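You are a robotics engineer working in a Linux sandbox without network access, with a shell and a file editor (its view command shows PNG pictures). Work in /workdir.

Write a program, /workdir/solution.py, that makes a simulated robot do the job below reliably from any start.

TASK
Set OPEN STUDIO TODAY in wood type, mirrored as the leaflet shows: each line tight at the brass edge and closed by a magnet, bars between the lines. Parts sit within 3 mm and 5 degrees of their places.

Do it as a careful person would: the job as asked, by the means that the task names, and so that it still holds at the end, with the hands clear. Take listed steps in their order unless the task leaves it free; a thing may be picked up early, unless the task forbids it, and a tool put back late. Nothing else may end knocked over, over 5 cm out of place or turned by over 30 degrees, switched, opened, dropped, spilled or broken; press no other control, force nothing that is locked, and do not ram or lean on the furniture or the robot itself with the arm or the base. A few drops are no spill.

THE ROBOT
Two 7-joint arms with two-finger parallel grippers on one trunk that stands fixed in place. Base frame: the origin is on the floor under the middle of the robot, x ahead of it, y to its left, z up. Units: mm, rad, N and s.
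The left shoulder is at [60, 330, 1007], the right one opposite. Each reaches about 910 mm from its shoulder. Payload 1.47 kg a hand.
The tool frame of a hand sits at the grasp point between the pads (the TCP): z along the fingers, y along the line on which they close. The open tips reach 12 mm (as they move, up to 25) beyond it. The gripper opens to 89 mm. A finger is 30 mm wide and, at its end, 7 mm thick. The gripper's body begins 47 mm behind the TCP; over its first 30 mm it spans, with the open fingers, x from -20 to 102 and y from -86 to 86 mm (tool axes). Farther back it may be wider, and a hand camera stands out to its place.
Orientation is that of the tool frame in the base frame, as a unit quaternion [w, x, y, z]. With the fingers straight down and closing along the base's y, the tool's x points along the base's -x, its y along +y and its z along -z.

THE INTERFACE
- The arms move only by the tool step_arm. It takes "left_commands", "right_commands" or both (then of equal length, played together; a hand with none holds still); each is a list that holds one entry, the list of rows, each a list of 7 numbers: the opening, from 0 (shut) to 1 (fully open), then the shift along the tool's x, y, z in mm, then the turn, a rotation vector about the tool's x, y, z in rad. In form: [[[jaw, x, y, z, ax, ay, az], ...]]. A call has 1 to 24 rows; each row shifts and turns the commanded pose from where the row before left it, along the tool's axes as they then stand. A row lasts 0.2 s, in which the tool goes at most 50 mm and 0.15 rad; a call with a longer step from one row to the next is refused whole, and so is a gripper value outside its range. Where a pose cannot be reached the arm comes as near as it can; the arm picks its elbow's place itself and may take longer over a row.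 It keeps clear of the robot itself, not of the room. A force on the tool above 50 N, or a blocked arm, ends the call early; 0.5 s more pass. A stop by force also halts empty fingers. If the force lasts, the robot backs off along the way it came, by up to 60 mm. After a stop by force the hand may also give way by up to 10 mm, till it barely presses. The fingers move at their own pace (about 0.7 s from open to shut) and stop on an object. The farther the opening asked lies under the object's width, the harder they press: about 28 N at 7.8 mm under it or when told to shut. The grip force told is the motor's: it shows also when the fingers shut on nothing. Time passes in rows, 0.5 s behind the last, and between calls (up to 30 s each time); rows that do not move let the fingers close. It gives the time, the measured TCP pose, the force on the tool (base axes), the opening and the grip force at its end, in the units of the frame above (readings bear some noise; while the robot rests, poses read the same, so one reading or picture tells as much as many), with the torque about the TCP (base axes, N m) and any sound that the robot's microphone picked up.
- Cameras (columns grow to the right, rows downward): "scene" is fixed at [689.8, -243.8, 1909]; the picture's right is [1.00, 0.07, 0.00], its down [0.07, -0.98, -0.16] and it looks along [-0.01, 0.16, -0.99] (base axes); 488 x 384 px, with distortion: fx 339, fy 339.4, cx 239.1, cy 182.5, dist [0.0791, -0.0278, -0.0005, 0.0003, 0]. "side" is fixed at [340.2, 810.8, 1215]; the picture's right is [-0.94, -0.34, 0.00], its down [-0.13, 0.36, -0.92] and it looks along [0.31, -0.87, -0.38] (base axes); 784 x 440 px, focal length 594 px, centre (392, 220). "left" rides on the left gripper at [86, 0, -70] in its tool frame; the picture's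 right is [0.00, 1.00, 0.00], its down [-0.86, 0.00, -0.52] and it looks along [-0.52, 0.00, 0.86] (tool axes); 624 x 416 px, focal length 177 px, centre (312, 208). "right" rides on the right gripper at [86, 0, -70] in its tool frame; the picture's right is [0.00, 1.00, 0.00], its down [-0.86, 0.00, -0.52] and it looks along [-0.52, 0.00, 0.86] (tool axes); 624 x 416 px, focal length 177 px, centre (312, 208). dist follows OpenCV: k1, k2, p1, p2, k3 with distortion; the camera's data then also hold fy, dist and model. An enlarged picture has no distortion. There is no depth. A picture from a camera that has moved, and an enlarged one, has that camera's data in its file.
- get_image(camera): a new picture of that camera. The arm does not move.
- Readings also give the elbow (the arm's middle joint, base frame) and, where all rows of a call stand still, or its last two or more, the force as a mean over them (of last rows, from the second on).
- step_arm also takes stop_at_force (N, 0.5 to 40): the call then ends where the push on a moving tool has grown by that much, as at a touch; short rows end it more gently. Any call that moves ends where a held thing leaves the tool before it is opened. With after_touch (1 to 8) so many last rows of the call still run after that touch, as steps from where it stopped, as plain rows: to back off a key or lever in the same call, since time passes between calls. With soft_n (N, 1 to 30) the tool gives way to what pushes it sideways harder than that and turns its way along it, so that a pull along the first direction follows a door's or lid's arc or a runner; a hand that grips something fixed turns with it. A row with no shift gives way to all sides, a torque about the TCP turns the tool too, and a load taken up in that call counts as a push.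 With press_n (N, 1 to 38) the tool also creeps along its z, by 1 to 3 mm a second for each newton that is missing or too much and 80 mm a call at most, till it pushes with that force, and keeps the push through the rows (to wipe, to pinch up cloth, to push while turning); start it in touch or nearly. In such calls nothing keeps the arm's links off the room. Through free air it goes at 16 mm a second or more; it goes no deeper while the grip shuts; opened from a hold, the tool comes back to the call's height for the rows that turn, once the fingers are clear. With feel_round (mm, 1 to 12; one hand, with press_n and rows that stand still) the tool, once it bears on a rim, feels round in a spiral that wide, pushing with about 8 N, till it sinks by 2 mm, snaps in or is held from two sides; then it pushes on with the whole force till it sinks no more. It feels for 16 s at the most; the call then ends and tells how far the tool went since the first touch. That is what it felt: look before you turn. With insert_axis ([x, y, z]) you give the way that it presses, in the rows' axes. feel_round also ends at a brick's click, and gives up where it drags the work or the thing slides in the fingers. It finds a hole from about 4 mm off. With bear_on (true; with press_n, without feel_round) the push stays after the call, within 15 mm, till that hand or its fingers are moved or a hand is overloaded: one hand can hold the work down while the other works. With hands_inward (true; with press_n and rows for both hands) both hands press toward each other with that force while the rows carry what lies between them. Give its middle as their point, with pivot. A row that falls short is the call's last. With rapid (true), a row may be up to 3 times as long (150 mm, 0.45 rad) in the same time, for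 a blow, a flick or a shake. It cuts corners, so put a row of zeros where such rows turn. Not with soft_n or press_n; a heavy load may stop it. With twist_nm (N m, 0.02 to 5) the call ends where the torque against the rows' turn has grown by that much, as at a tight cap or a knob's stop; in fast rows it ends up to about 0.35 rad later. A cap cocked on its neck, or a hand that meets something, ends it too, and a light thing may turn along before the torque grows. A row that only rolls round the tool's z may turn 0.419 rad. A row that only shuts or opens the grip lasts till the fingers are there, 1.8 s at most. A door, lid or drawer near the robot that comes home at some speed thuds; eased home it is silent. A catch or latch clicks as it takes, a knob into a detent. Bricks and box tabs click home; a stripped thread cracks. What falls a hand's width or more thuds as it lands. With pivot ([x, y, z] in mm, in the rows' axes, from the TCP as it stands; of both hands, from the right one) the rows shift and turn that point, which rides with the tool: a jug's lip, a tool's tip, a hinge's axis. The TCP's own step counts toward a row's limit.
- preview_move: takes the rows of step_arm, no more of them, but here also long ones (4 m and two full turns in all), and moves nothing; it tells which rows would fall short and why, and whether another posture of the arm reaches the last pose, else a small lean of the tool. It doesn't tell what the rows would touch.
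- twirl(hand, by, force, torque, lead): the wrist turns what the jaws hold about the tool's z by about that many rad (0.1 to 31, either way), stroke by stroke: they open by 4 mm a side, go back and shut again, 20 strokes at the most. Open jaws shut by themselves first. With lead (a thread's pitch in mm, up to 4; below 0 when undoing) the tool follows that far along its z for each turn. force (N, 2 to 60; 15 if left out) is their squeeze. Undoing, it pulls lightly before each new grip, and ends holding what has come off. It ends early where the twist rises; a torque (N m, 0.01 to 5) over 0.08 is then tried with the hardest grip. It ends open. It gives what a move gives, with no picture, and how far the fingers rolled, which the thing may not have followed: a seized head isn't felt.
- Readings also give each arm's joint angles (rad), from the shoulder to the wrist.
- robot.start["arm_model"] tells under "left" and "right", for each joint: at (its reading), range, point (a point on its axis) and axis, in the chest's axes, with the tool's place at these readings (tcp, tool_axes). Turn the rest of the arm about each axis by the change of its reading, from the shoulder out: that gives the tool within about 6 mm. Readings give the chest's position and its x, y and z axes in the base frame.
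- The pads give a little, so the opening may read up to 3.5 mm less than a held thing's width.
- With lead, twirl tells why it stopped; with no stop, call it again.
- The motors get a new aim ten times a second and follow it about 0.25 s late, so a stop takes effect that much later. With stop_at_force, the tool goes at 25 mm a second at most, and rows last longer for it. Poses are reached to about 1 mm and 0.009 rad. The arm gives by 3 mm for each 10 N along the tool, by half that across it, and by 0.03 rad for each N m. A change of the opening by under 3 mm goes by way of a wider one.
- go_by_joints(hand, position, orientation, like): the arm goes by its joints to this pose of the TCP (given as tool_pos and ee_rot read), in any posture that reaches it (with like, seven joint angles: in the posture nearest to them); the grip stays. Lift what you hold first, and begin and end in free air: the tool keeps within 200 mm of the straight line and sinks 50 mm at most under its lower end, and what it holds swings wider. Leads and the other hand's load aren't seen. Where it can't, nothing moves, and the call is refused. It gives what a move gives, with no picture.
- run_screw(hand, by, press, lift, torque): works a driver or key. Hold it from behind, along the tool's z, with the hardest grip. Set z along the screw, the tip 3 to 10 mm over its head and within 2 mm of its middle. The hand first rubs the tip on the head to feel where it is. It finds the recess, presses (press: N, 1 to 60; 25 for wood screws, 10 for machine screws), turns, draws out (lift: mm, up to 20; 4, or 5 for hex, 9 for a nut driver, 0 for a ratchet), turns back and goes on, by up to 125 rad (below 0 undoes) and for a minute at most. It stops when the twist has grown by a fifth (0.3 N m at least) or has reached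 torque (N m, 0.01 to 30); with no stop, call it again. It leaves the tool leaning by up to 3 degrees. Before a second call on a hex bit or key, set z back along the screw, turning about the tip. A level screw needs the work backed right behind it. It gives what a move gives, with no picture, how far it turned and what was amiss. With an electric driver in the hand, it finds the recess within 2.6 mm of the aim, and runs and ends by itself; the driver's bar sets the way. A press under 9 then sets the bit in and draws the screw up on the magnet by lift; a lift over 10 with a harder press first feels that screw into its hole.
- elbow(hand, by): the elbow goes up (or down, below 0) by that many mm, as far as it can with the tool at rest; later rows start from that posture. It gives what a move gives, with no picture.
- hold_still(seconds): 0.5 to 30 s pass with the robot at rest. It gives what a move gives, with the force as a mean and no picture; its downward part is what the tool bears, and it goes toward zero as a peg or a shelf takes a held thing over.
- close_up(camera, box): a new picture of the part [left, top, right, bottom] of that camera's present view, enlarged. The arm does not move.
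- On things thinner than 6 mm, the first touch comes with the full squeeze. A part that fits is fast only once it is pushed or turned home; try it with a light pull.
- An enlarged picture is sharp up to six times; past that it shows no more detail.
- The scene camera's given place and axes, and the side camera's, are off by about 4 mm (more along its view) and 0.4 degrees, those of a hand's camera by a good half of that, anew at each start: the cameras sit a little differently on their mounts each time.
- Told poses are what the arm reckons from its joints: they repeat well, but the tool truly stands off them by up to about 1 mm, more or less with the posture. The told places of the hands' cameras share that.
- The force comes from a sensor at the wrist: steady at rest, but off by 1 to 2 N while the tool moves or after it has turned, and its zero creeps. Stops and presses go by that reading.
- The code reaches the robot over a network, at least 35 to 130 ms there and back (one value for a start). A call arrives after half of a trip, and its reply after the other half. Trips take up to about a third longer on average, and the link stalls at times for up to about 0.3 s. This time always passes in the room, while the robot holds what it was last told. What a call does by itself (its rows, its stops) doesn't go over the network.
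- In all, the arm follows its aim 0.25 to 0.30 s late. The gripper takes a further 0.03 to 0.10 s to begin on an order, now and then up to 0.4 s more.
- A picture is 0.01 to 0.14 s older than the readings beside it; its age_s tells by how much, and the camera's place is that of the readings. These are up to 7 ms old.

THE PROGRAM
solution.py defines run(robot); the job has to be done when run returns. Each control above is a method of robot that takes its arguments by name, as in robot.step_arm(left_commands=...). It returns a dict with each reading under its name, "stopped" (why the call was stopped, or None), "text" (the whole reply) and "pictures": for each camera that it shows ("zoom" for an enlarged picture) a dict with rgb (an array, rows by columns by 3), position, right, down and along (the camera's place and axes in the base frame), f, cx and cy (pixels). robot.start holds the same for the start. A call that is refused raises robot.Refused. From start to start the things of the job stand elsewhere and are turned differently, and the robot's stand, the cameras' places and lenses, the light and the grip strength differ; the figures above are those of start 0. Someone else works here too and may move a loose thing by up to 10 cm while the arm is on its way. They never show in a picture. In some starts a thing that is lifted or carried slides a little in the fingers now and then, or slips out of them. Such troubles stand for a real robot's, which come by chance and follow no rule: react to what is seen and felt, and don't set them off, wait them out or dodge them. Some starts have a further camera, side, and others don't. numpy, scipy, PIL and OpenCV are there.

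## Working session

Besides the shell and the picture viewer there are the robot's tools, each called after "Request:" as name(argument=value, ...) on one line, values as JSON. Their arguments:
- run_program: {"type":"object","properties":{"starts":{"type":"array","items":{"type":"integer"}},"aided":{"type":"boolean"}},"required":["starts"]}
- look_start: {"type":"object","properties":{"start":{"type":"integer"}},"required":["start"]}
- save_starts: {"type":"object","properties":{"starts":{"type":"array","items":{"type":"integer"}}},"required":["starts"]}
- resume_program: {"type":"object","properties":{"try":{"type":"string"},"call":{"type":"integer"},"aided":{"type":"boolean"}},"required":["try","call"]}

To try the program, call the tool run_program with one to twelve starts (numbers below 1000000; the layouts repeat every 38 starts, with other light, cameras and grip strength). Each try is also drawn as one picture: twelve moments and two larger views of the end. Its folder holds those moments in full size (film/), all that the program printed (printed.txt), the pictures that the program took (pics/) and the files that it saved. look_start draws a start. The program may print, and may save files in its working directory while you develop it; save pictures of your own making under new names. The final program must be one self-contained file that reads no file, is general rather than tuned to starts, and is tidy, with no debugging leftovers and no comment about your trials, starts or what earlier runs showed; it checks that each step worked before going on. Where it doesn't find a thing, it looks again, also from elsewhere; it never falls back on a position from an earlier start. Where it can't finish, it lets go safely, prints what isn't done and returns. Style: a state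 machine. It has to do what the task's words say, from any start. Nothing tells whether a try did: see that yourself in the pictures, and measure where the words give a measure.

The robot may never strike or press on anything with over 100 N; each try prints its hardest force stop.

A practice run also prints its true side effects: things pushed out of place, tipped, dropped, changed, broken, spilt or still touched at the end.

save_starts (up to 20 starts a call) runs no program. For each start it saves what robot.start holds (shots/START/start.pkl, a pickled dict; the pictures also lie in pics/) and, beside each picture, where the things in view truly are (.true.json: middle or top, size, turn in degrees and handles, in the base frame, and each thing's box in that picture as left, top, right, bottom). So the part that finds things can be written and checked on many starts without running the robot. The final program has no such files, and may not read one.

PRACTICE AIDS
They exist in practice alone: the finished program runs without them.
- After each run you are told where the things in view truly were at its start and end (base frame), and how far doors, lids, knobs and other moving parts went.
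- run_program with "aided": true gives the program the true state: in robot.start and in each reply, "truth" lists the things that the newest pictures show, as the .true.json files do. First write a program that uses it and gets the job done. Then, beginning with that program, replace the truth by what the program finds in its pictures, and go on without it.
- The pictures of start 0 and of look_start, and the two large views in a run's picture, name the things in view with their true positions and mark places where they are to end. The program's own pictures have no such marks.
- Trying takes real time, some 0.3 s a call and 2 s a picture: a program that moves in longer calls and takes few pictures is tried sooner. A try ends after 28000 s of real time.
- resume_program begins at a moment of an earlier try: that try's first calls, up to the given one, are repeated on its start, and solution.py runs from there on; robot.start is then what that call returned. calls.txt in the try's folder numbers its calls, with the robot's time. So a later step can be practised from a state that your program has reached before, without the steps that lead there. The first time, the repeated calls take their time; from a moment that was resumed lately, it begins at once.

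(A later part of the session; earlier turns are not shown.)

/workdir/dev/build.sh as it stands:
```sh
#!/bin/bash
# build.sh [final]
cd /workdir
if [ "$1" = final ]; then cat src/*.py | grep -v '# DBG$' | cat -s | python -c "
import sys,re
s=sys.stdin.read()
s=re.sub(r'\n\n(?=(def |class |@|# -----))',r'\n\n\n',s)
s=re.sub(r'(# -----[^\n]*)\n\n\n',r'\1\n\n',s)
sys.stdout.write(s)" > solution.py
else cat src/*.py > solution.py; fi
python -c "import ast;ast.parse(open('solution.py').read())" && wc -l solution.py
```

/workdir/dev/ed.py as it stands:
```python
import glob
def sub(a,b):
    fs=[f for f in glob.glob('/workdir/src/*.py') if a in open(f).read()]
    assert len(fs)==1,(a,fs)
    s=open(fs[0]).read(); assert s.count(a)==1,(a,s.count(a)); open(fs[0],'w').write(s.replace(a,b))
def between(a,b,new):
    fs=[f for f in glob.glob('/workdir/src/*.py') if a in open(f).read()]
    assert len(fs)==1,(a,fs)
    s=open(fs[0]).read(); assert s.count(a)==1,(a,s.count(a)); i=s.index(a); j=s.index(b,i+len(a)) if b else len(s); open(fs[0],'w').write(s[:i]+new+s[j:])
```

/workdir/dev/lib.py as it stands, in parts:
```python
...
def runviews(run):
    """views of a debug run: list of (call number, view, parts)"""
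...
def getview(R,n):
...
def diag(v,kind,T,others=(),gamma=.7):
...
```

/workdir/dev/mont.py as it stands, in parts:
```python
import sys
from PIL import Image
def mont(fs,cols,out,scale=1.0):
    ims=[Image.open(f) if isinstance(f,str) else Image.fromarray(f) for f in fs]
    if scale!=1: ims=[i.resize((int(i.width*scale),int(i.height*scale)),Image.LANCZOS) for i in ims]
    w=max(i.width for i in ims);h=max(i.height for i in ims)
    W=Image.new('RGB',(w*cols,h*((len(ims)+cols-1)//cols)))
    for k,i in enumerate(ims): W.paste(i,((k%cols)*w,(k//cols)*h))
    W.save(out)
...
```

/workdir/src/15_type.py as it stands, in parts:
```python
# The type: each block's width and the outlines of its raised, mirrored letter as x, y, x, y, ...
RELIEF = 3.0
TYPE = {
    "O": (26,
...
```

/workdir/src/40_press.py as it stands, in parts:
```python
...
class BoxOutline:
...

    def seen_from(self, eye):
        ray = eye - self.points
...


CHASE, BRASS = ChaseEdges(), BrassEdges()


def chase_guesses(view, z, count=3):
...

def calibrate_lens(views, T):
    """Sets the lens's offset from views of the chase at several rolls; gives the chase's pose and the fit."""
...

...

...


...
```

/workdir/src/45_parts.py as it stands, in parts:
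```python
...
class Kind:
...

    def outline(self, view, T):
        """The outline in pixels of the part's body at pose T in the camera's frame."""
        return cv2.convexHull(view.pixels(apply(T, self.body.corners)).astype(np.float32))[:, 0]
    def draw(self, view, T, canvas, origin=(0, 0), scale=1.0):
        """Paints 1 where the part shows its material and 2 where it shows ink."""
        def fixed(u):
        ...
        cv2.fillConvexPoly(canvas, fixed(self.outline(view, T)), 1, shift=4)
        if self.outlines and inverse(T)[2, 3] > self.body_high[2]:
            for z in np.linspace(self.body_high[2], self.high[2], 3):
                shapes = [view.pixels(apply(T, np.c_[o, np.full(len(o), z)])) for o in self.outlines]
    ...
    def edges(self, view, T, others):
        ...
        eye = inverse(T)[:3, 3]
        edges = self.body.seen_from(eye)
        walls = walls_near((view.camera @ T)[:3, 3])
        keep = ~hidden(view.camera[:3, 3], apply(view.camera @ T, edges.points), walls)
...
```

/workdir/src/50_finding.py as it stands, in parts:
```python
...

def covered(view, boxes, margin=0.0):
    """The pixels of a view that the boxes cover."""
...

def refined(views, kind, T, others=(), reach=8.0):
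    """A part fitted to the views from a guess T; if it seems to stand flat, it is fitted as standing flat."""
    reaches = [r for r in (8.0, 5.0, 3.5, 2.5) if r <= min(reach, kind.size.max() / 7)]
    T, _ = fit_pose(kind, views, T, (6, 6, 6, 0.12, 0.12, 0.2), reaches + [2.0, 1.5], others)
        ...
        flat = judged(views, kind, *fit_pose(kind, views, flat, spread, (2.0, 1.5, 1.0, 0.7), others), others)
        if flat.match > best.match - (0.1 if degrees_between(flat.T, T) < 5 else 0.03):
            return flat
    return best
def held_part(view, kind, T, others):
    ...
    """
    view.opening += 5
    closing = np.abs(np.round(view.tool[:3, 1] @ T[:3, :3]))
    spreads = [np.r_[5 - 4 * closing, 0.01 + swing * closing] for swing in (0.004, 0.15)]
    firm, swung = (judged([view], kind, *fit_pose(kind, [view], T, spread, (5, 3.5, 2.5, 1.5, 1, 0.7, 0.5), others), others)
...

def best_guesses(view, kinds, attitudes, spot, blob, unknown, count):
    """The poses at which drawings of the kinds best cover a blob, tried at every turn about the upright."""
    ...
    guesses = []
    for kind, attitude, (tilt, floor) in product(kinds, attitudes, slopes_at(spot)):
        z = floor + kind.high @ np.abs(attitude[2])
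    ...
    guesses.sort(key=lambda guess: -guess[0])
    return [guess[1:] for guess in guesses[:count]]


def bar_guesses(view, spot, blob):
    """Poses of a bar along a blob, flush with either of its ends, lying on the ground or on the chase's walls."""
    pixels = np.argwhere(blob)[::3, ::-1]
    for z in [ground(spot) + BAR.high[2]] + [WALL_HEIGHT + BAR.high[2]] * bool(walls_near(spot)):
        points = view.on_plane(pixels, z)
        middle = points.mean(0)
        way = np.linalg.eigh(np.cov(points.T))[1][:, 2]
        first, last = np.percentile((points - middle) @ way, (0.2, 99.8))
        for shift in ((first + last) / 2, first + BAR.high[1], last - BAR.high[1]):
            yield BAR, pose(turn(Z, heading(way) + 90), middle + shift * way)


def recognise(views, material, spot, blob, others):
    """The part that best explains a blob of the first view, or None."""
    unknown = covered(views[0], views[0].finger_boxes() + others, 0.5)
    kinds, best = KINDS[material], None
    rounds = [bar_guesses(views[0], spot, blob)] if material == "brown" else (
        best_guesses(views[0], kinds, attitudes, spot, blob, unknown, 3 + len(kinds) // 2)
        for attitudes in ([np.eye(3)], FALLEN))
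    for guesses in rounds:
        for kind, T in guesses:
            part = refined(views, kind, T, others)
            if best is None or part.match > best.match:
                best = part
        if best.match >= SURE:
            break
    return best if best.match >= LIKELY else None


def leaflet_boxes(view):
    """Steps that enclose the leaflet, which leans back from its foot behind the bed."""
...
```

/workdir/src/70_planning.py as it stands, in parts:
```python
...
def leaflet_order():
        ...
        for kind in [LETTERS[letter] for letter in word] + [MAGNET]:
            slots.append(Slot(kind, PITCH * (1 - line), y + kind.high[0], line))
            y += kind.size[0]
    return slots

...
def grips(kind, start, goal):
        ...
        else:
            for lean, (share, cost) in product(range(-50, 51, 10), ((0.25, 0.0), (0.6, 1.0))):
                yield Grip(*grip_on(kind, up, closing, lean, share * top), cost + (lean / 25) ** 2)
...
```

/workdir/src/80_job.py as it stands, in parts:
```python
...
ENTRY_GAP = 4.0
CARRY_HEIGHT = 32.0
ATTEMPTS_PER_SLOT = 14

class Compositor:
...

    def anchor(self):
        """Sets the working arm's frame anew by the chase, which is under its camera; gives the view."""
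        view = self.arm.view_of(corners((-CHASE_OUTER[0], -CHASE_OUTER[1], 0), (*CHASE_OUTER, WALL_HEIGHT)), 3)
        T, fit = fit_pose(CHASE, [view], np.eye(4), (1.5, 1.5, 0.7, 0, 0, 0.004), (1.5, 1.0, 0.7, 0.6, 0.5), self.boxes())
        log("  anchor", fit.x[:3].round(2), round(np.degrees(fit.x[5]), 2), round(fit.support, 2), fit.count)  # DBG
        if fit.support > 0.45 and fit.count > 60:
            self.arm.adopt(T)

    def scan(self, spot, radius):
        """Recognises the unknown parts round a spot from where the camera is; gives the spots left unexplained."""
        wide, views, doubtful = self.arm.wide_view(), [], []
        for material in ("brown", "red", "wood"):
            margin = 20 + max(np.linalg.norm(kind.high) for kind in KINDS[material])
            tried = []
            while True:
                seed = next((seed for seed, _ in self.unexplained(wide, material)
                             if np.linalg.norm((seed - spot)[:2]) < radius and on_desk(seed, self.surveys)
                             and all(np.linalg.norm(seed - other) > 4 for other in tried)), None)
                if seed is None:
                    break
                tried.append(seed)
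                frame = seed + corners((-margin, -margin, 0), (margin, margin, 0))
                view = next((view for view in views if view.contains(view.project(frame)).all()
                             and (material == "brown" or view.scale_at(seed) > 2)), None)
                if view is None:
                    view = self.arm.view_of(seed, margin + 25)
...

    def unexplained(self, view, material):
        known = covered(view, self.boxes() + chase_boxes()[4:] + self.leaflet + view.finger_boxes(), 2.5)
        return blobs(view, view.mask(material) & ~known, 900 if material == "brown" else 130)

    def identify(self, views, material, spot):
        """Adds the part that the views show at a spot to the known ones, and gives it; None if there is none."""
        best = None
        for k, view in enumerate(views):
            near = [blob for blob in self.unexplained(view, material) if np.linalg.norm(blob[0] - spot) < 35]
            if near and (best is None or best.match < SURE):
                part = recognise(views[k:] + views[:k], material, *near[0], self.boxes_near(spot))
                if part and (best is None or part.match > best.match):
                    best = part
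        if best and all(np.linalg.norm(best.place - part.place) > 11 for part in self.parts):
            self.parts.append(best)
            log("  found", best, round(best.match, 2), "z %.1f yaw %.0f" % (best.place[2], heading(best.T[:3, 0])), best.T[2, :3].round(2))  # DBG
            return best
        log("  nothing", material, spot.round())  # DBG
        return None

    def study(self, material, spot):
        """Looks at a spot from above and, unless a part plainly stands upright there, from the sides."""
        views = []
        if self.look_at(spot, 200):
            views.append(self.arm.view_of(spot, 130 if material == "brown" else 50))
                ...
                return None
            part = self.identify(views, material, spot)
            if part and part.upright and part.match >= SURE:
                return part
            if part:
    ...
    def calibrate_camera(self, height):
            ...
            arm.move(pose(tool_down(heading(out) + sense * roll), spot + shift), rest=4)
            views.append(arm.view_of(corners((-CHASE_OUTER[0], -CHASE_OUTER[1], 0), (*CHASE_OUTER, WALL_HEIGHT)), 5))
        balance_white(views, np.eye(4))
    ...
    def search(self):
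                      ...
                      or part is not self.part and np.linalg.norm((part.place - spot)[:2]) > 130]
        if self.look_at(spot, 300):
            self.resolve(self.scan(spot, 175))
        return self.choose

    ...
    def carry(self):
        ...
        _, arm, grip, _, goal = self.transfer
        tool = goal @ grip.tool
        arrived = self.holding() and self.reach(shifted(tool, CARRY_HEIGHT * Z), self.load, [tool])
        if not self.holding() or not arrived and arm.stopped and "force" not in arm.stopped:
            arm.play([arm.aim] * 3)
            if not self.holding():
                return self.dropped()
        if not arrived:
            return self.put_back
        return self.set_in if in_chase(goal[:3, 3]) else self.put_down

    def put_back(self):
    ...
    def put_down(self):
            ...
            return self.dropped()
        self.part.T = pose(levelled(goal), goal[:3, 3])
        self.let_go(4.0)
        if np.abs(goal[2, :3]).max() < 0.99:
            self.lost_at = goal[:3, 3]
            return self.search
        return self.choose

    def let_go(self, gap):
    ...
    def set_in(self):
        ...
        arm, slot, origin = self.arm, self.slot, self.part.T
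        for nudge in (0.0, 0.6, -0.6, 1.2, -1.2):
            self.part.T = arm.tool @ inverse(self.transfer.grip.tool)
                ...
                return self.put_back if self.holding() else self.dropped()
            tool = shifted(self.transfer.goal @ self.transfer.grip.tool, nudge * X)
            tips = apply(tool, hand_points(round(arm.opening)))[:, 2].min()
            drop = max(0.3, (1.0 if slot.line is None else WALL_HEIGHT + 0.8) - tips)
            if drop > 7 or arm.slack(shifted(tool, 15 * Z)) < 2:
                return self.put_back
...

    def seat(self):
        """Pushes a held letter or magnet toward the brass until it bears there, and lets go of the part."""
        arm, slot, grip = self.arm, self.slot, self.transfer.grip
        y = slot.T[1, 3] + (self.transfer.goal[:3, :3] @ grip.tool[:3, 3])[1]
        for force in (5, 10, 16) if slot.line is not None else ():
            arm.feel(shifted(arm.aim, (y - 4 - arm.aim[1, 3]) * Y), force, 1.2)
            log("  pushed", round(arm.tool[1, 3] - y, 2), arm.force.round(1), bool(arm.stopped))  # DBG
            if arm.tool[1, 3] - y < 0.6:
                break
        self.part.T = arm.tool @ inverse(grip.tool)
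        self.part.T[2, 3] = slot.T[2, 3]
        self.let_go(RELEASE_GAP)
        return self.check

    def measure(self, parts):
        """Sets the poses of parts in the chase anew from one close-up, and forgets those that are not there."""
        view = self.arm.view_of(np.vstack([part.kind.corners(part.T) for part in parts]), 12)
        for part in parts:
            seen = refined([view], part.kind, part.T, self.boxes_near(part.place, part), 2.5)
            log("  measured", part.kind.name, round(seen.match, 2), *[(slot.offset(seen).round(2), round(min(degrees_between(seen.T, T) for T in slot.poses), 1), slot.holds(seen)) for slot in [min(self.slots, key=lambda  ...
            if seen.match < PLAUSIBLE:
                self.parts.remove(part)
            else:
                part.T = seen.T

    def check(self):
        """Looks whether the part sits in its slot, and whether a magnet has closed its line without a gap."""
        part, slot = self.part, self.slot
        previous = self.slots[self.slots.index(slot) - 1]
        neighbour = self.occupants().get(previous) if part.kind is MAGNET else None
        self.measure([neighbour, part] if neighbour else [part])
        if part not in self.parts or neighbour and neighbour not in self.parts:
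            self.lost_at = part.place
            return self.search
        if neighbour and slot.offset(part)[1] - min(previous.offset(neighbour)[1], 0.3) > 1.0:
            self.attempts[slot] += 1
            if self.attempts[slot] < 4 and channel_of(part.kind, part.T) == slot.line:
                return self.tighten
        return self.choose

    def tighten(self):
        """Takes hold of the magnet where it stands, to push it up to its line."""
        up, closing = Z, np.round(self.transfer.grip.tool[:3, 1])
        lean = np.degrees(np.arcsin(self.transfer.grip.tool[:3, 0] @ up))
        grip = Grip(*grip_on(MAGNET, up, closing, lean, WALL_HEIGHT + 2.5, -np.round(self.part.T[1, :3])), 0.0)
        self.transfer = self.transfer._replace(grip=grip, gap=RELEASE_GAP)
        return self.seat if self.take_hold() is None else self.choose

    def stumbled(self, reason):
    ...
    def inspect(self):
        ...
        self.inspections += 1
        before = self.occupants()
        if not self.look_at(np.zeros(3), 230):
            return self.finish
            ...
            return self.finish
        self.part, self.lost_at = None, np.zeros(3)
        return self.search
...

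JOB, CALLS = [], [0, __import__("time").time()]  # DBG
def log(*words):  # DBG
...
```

View /workdir/pics/a.png

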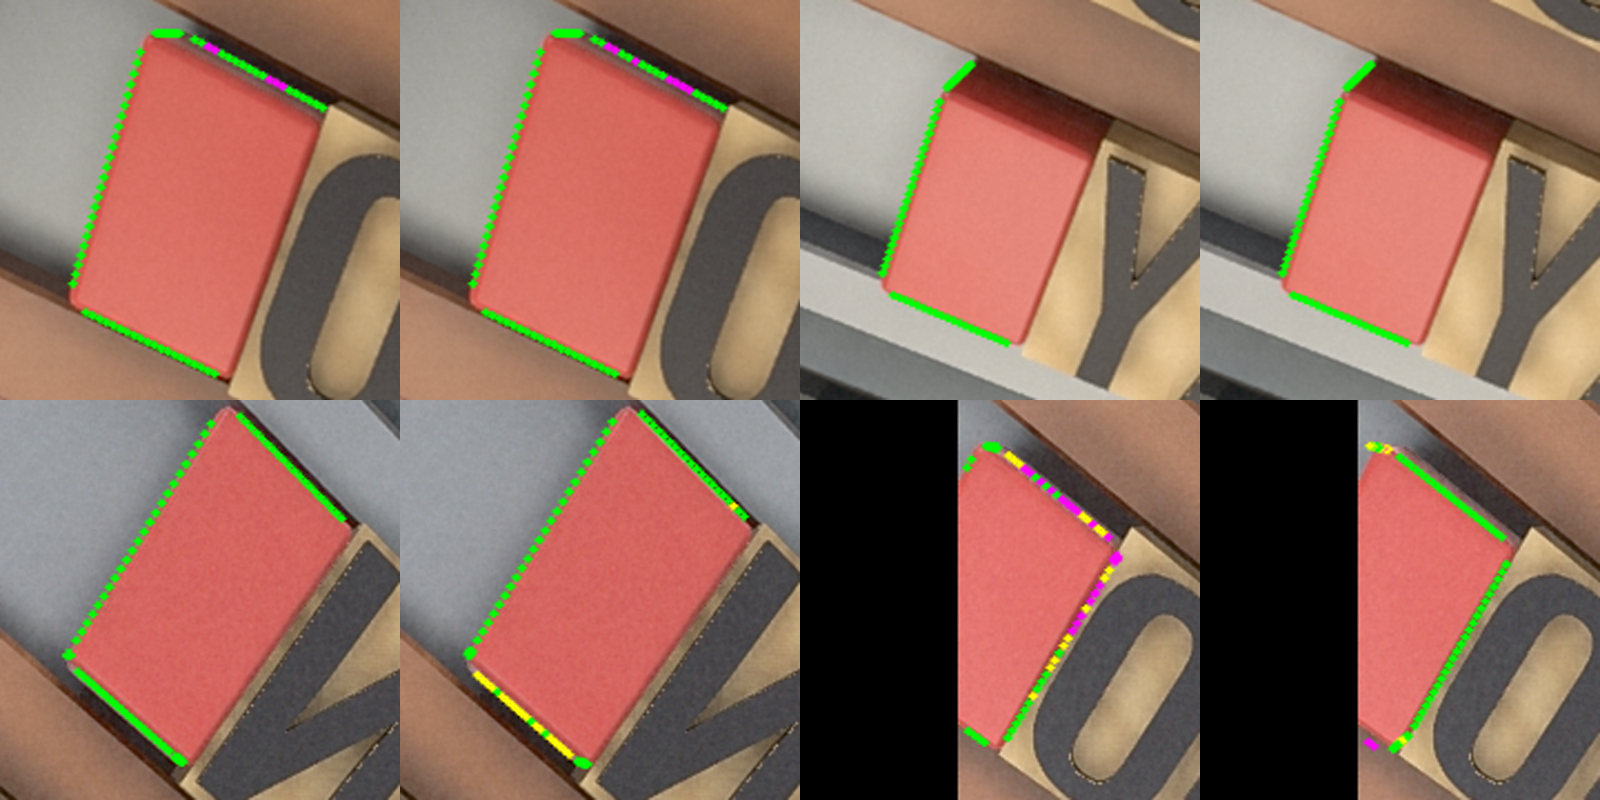

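```bash
cd /workdir && cp -r src src_017 && cat > /tmp/e1.py <<'E'
exec(open('dev/ed.py').read())
# magnet's foot
sub('''        """Paints 1 where the part shows its material and 2 where it shows ink."""''',
    '''        """Paints 1 where the part shows its material and 2 where it shows ink or a steel foot."""''')
sub('''        if self.outlines and inverse(T)[2, 3] > self.body_high[2]:
''','''        if self.shows_foot(inverse(T)[:3, 3]):
            foot = view.pixels(apply(T, corners(self.low, (*self.high[:2], self.body_low[2]))))
            cv2.fillConvexPoly(canvas, fixed(cv2.convexHull(np.float32(foot))[:, 0]), 2, shift=4)
        if self.outlines and inverse(T)[2, 3] > self.body_high[2]:
''')
sub('''    def outline(self, view, T):
''','''    def shows_foot(self, eye):
        return self.low[2] < self.body_low[2] > eye[2]

    def outline(self, view, T):
''')
sub('''        edges = self.body.seen_from(eye)
        walls''','''        edges = self.body.seen_from(eye, self.shows_foot(eye))
        walls''')
between('''    def seen_from(self, eye):''','''CHASE, BRASS =''','''    def seen_from(self, eye, without_base=False):
        """The outline of the faces that are turned to the eye, if need be without the base."""
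        ray = eye - self.points
        faces = [((normal * ray).sum(1) > 0) & ~(without_base & (normal[:, 2] < 0)) for normal in (self.first, self.second)]
        rim = faces[0] != faces[1]
        inward, outward = -(self.first + self.second)[rim], np.cross(self.tangents[rim], ray[rim])
        outward /= -np.linalg.norm(outward, axis=1, keepdims=True) * np.sign((outward * inward).sum(1, keepdims=True))
        points = self.points[rim] + self.rounding * (inward + outward)
        if without_base:
            base = inward[:, 2] > 0
            points[base], inward[base] = self.points[rim][base], Z
        return Edges(points, self.tangents[rim], inward)


''')
# bar along its length
sub('''def refined(views, kind, T, others=(), reach=8.0):
    """A part fitted to the views from a guess T; if it seems to stand flat, it is fitted as standing flat."""
''','''def flush(view, T, others):
    """A bar's pose T, slid along its length to where the picture has its ends."""
    ticks = np.arange(-260, 261)
    points = apply(T, ticks[:, None] * Y + BAR.high @ np.abs(up_axis(T)) * up_axis(T))
    u = view.project(points)
    shows = view.contains(u) & ~hidden(view.camera[:3, 3], points, view.finger_boxes() + list(others))
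    columns, rows = np.round(u[shows]).astype(int).T
    votes = np.zeros(len(ticks))
    votes[shows] = 2.0 * view.mask("brown", DEEP_SHADE)[rows, columns] - 1
    score = np.convolve(votes, np.ones(int(BAR.size[1])), "same") - 0.05 * np.abs(ticks) + 4 * (ticks == 0)
    return T @ pose(p=ticks[score.argmax()] * Y)


def refined(views, kind, T, others=(), reach=8.0):
    """A part fitted to the views from a guess T; if it seems to stand flat, it is fitted as standing flat."""
    T = flush(views[0], T, others) if kind is BAR else T
''')
sub('''        if flat.match > best.match - (0.1 if degrees_between(flat.T, T) < 5 else 0.03):
''','''        sunk = in_chase(T[:3, 3]) and kind.corners(T)[:, 2].min() < -1.0
        if flat.match > best.match - (0.25 if sunk else 0.1 if degrees_between(flat.T, T) < 5 else 0.03):
''')
sub('''    view.opening += 5
''','''    view.opening += 5
    T = flush(view, T, others) if kind is BAR else T
''')
between('''def bar_guesses(''','''def leaflet_boxes''','''def bar_guesses(view, spot, blob):
    """Poses of a bar along a blob, lying on the ground or on other things."""
    pixels = np.argwhere(blob)[::3, ::-1]
    for rise in (0.0, WALL_HEIGHT, 2 * WALL_HEIGHT):
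        points = view.on_plane(pixels, ground(spot) + BAR.high[2] + rise)
        way = np.linalg.eigh(np.cov(points.T))[1][:, 2]
        yield BAR, pose(turn(Z, heading(way) + 90), points.mean(0))


def recognise(views, material, spot, blob, others, missing=()):
    """The part that best explains a blob of the first view, or None. Missing kinds may also lean on something."""
    unknown = covered(views[0], views[0].finger_boxes() + others, 0.5)
    searches = [(kinds, attitudes, slopes) for kinds, slopes in ((KINDS[material], slopes_at(spot)), (missing, perches_at(spot)))
                for attitudes in ([np.eye(3)], FALLEN) if kinds]
    rounds = [bar_guesses(views[0], spot, blob)] if material == "brown" else (
        best_guesses(views[0], *search, spot, blob, unknown) for search in searches)
    best = None
    for guesses in rounds:
        for kind, T in guesses:
            part = refined(views, kind, T, others)
            if best is None or part.match > best.match:
                best = part
        if best.match >= SURE:
            break
    return best if best.match >= LIKELY else None


''')
sub('''def best_guesses(view, kinds, attitudes, spot, blob, unknown, count):''','''def best_guesses(view, kinds, attitudes, slopes, spot, blob, unknown):''')
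sub('''product(kinds, attitudes, slopes_at(spot))''','''product(kinds, attitudes, slopes)''')
sub('''guesses[:count]]


def bar''','''guesses[:3 + (len(kinds) + 2 * len(slopes)) // 2]]


def bar''')
sub('''def covered(view''','''def perches_at(spot):
    """The ways in which a part may lie on other things, or lean on them, as (tilt, height under its middle)."""
    return [(np.eye(3), ground(spot) + 17)] + [(turn(axis, 27), ground(spot) + 10) for axis in (X, -X, Y, -Y)]


def covered(view''')
# slots
sub('''            slots.append(Slot(kind, PITCH * (1 - line), y + kind.high[0], line))
            y += kind.size[0]
''','''            slots.append(Slot(kind, PITCH * (1 - line), y + kind.high[0] - UNDERSIZE / 2, line))
            y += kind.size[0] - UNDERSIZE
''')
sub('''RELIEF = 3.0
''','''RELIEF, UNDERSIZE = 3.0, 0.2
''')
sub('''((0.25, 0.0), (0.6, 1.0))''','''((0.25, 0.0), (0.6, 1.0), (0.75, 3.0))''')
# anchor
between('''    def anchor(self):''','''    def scan(self''','''    def anchor(self):
        """Sets the working arm's frame anew by the chase, which is under its camera."""
        views = [self.arm.view_of(CHASE_CORNERS, 3)]
        for end in (-1, 1):
            rim = corners((-CHASE_INNER[0], -end * BRASS_Y, 0), (CHASE_INNER[0], end * CHASE_OUTER[1], WALL_HEIGHT))
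            if views[0].contains(views[0].project(rim.mean(0))) and views[0].scale_at(rim.mean(0)) < 1.6:
                views.append(self.arm.view_of(rim, 3))
        T, fit = fit_chase_closely(views, self.boxes())
        log("  anchor", T[:3, 3].round(2), round(heading(T[:3, 0]), 2), round(fit.support, 2), fit.count, len(views))  # DBG
        if fit.support > 0.45 and fit.count > 60:
            self.arm.adopt(T)

    def review(self):
        """Measures all that is set; False if no camera gets over the chase."""
        seated = self.occupants()
        if not self.look_at(np.zeros(3), 230):
            return False
        self.anchor()
        for line in range(len(LINES)):
            members = [part for slot, part in seated.items() if slot.line == line]
            if members:
                self.measure(members)
        return True

''')
sub('''def calibrate_lens(views, T):''','''def fit_chase_closely(views, blockers):
    """The chase's pose where it should be at the origin. Its ends have like edges side by side, so each is tried."""
    guesses = [pose(p=shift * Y) for shift in (0, -2.5, 2.5, -5, 5)] + [fit_chase_coarsely(views[0], np.eye(4))[0]]
    fits = [fit_pose(CHASE, views, T, (1.5, 1.5, 0.7, 0, 0, 0.004), (1.5, 1.0, 0.7, 0.6, 0.5), blockers) for T in guesses]
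    return max(fits, key=lambda fit: fit[1].support - 0.015 * min(np.linalg.norm(fit[0][:3, 3]), 10))


def calibrate_lens(views, T):''')
sub('''CHASE, BRASS = ChaseEdges(), BrassEdges()
''','''CHASE, BRASS = ChaseEdges(), BrassEdges()
CHASE_CORNERS = corners((-CHASE_OUTER[0], -CHASE_OUTER[1], 0), (*CHASE_OUTER, WALL_HEIGHT))
''')
sub('''arm.view_of(corners((-CHASE_OUTER[0], -CHASE_OUTER[1], 0), (*CHASE_OUTER, WALL_HEIGHT)), 5)''','''arm.view_of(CHASE_CORNERS, 5)''')
between('''    def unexplained(self''','''        if best and all(''','''    def unexplained(self, view, material):
        """The patches of a material's colour that no known thing accounts for."""
        known = covered(view, chase_boxes()[5::2] + self.leaflet + view.finger_boxes(), 2.5)
        for other in KINDS:
            shown = covered(view, [part.box for part in self.parts if part.kind.material == other], 2.5)
            known |= shown if other == material else shown & view.mask(other, DEEP_SHADE)
        return blobs(view, view.mask(material) & ~known, 900 if material == "brown" else 130)

    def missing(self, material):
        """The kinds of a material of which not all parts are found."""
        lacking = Counter(slot.kind for slot in self.slots) - Counter(part.kind for part in self.parts)
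        return [kind for kind in lacking if kind.material == material]

    def identify(self, views, material, spot, leaning=False):
        """Adds the part that the views show at a spot to the known ones, and gives it; None if there is none."""
        best = None
        for k, view in enumerate(views):
            near = [blob for blob in self.unexplained(view, material) if np.linalg.norm(blob[0] - spot) < 35]
            if near and (best is None or best.match < SURE):
                part = recognise(views[k:] + views[:k], material, *near[0], self.boxes_near(spot),
                                 self.missing(material) if leaning else ())
                if part and (best is None or part.match > best.match):
                    best = part
''')
sub('''        part = self.identify(views, material, spot)
        if part:
            part.studied''','''        part = self.identify(views, material, spot, leaning=True)
        if part:
            part.studied''')
sub('''            part = self.identify(views, material, spot)
            if part and part.upright''','''            part = self.identify(views, material, spot, leaning=True)
            if part and part.upright''')
sub('''        if self.look_at(spot, 300):
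            self.resolve(self.scan(spot, 175))
''','''        if abs(spot[1]) < CHASE_OUTER[1] + 60:
            self.review()
        if self.look_at(spot, 300):
            self.resolve(self.scan(spot, 175))
''')
between('''        before = self.occupants()
''','''        self.part, self.lost_at = None''','''        before = len(self.occupants())
        if not self.review() or len(self.occupants()) == before or self.inspections > 3:
            return self.finish
''')
# put_down: look again where a stray was
sub('''        self.part.T = pose(levelled(goal), goal[:3, 3])
        self.let_go(4.0)
        if np.abs(goal[2, :3]).max() < 0.99:
            self.lost_at = goal[:3, 3]
            return self.search
        return self.choose
''','''        origin, self.part.T = self.part.place, pose(levelled(goal), goal[:3, 3])
        self.let_go(4.0)
        if in_chase(origin) and self.review():
            self.resolve(self.scan(np.zeros(3), 140))
        if np.abs(goal[2, :3]).max() < 0.99:
            self.lost_at = goal[:3, 3]
            return self.search
        return self.choose
''')
# set_in nudges
sub('''for nudge in (0.0, 0.6, -0.6, 1.2, -1.2):''','''for across, back in ((0.0, 0), (0.6, 3), (-0.6, 3), (1.2, 6), (-1.2, 6)):''')
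sub('''            tool = shifted(self.transfer.goal @ self.transfer.grip.tool, nudge * X)
''','''            tool = shifted(self.transfer.goal @ self.transfer.grip.tool, (across, back * (slot.line is not None), 0))
''')
sub('''            drop = max(0.3, (1.0 if slot.line is None else WALL_HEIGHT + 0.8) - tips)
''','''            drop = max(0.3, 1.0 - tips) if slot.line is None else max(HOVER, WALL_HEIGHT + 0.8 - tips)
''')
sub('''CARRY_HEIGHT = 32.0
''','''CARRY_HEIGHT, HOVER = 32.0, 1.8
''')
between('''    def seat(self):''','''    def measure(''','''    def seat(self):
        """Slides a held letter or magnet toward the brass until it bears lightly there, and lets go of the part."""
        arm, slot, grip = self.arm, self.slot, self.transfer.grip
        if slot.line is not None:
            y = slot.T[1, 3] + (self.transfer.goal[:3, :3] @ grip.tool[:3, 3])[1]
            for force in (1.5, 2.2, 3.0):
                overshoot = 3.0 if slot.kind is MAGNET else 0.4
                arm.feel(shifted(arm.aim, (y - overshoot - arm.aim[1, 3]) * Y), force, 0.5)
                log("  pushed", round(arm.tool[1, 3] - y, 2), arm.force.round(1), bool(arm.stopped))  # DBG
                if arm.tool[1, 3] - y < 0.8:
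                    break
            room = apply(arm.tool, hand_points(round(arm.opening)))[:, 2].min() - WALL_HEIGHT - 0.8
            arm.feel(shifted(arm.aim, -np.clip(room, 0.1, HOVER) * Z), 3, 0.6)
        self.part.T = pose((arm.tool @ inverse(grip.tool))[:3, :3], slot.T[:3, 3])
        self.let_go(RELEASE_GAP)
        return self.check

''')
between('''    def measure(self''','''    def tighten(''','''    def measure(self, parts):
        """Sets the poses of parts in the chase anew from one close-up, and forgets those that are not there."""
        view = self.arm.view_of(np.vstack([part.kind.corners(part.T) for part in parts]), 12)
        for part in parts:
            others, best = self.boxes_near(part.place, part), None
            for lag in (0.0, 3.0, 6.0):
                seen = refined([view], part.kind, shifted(part.T, lag * Y), others, 2.5)
                best = seen if best is None or seen.match > best.match + 0.05 else best
                if best.match >= SURE:
                    break
            log("  measured", part.kind.name, round(best.match, 2), *[(slot.offset(best).round(2), round(min(degrees_between(best.T, T) for T in slot.poses), 1), slot.holds(best)) for slot in [min(self.slots, key=lambda slot: distance(slot.T, best.T))]][0])  # DBG
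            if best.match < 0.62:
                self.parts.remove(part)
            else:
                part.T = best.T

    def check(self):
        """Looks whether the part sits in its slot, and whether a magnet has closed its line without a gap."""
        part, slot = self.part, self.slot
        line = [other for place, other in self.occupants().items() if place.line == slot.line and other is not part]
        self.measure([part])
        if part not in self.parts:
            self.lost_at = part.place
            return self.search
        if part.kind is MAGNET and slot.offset(part)[1] > 1.2 and channel_of(MAGNET, part.T) == slot.line:
            self.attempts[slot] += 1
            if self.attempts[slot] < 4:
                return self.tighten
        for place, other in self.occupants().items():
            if other in line:
                other.T = shifted(other.T, min(0.0, max(slot.offset(part)[1], 0.0) - place.offset(other)[1]) * Y)
        return self.choose

''')
sub('''        return self.seat if self.take_hold() is None else self.choose
''','''        if self.take_hold():
            return self.choose
        self.arm.move(shifted(self.arm.aim, HOVER * Z), step=1)
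        return self.seat
''')
sub('''        tool = goal @ grip.tool
        arrived =''','''        tool = goal @ grip.tool
        if in_chase(goal[:3, 3]) and RNG.random() < DROPS and self.holding() and self.attempts[self.slot] < 2:  # DBG
            stops = self.route(arm.aim, shifted(tool, CARRY_HEIGHT * Z), self.load)  # DBG
            way = arm.path(stops[0], stops[1], 8)  # DBG
            k = max(0, len(way) - 1 - int(RNG.uniform(0, 20)))  # DBG
            if arm.can_follow(stops[0], way[k]) and arm.move(stops[0], way[k], rest=0):  # DBG
                arm.open_on_the_way(grip.width + 20); arm.play(way[k:k + 4] + [way[min(k + 3, len(way) - 1)]] * 2)  # DBG
                log("  TEST DROP", self.part.kind.name, (way[k] @ inverse(grip.tool))[:3, 3].round())  # DBG
                return self.dropped()  # DBG
        arrived =''')
sub('''JOB, CALLS = [],''','''DROPS, RNG = 0.3, np.random.default_rng()  # DBG
JOB, CALLS = [],''')
E
python /tmp/e1.py && dev/build.sh && cat > dev/t8.py <<'E'
exec(open('dev/lib.py').read())
import time
R=runviews('/workdir/runs/017_start24')
for n in (81,89,97,100):
    v,parts=getview(R,n)
    p=min((p for p in parts if p.kind is BAR),key=lambda p:np.linalg.norm(p.place-v.tool[:3,3]))
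    if n==89:
        v0,ps=getview(R,88); p=min((p for p in ps if p.kind is BAR),key=lambda p:np.linalg.norm(p.place-v.tool[:3,3])); s=held_part(v,BAR,p.T,[])
    else: s=refined([v],BAR,p.T,[])
    print(n,p.place.round(1),s.place.round(1),s.T[2,:3].round(2),round(s.match,2))
R=runviews('/workdir/runs/017_start27'); ims=[]
for ns in ((679,),(692,),(695,),(699,),(705,),(692,695,699)):
    V=[getview(R,n)[0] for n in ns]; v=V[0]
    b=[b for b in blobs(v,v.mask('red'),130) if np.linalg.norm(b[0]-[109,305,6])<35]
    t=time.time(); s=recognise(V,'red',*b[0],[],[MAGNET])
    print(ns,s and (s.place.round(1),s.T[2,:3].round(2),round(s.match,2)),round(time.time()-t,1))
    if s: ims.append(diag(v,MAGNET,s.T))
mont(ims,3,'pics/a.png')
R=runviews('/workdir/runs/017_start30')
for n in (88,126,166,212,373,490,650,717):
    v,parts=getview(R,n); t=time.time(); T,fit=fit_chase_closely([v],[p.box for p in parts]); print(n,T[:3,3].round(2),round(heading(T[:3,0]),2),round(fit.support,2),round(time.time()-t,1))
E
python dev/t8.py
```

```text
2001 solution.py
81 [ -13.5 -187.     2. ] [ -12.8 -187.1    1. ] [-0.01  0.    1.  ] 1.0
89 [28.6 -0.1 37.8] [28.1 28.2 37.6] [0. 0. 1.] 0.81
97 [28.9  0.4  6. ] [28.9 30.2 12.2] [-0.02  0.07  1.  ] 1.0
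100 [28.8  0.2  9.8] [28.9 29.  11.9] [-0.01  0.08  1.  ] 1.0
(679,) (array([109.1, 294.5,   6.6]), array([-0.88,  0.03, -0.47]), np.float64(0.98)) 0.8
(692,) (array([108.8, 294.5,   6.5]), array([-0.9 , -0.  , -0.44]), np.float64(1.0)) 0.5
(695,) (array([108.5, 295.2,   7.6]), array([-0.88, -0.01, -0.48]), np.float64(0.99)) 0.4
(699,) (array([108.6, 295.9,   8.3]), array([ 0.88, -0.03, -0.48]), np.float64(0.95)) 0.4
(705,) (array([106.7, 296.3,   7.6]), array([ 0.87,  0.01, -0.48]), np.float64(0.98)) 0.9
(692, 695, 699) (array([108.5, 295.1,   7.6]), array([-0.88,  0.  , -0.48]), np.float64(0.89)) 0.6
88 [ 0.46 -0.43 -0.36] 0.03 0.84 0.3
126 [-0.04 -0.08 -0.41] 0.01 0.9 0.4
166 [ 0.55 -1.47  0.25] 0.05 0.68 0.2
212 [-0.07 -1.88 -0.52] 0.01 0.77 0.4
373 [ 0.26 -3.37 -0.15] 0.06 0.84 0.3
490 [-0.15 -4.33 -0.22] -0.05 0.94 0.3
650 [ 0.05 -6.57  0.08] -0.06 0.82 0.4
717 [ 0.01 -5.19  0.23] -0.06 0.76 0.2
```

View /workdir/pics/a.png

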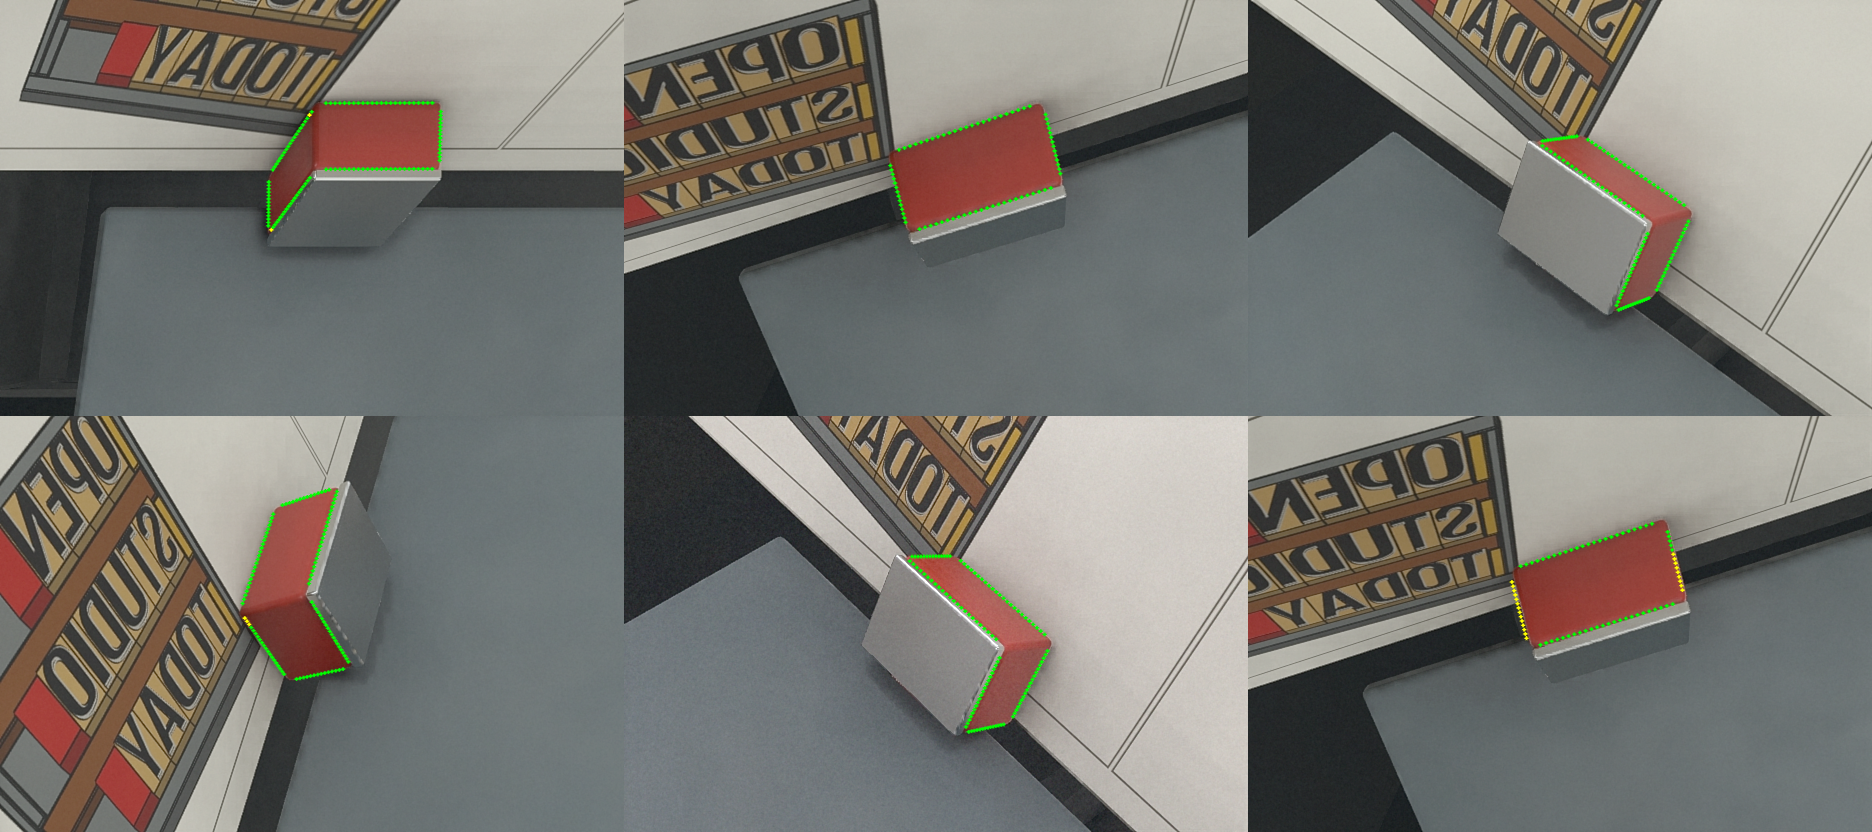

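```bash
cd /workdir && cat > /tmp/e2.py <<'E'
exec(open('dev/ed.py').read())
sub('''        line = [other for place, other in self.occupants().items() if place.line == slot.line and other is not part]
''','')
sub('''        for place, other in self.occupants().items():
            if other in line:
                other.T = shifted(other.T, min(0.0, max(slot.offset(part)[1], 0.0) - place.offset(other)[1]) * Y)
        return self.choose
''','''        for place, other in self.occupants().items():
            if slot.line is not None and place.line == slot.line and slot.holds(part):
                other.T = shifted(other.T, min(0.0, max(slot.offset(part)[1], 0.0) - place.offset(other)[1]) * Y)
        return self.choose
''')
E
python /tmp/e2.py && dev/build.sh && python -m pyflakes solution.py 2>/dev/null | head; nproc
```

```text
2000 solution.py
2
```

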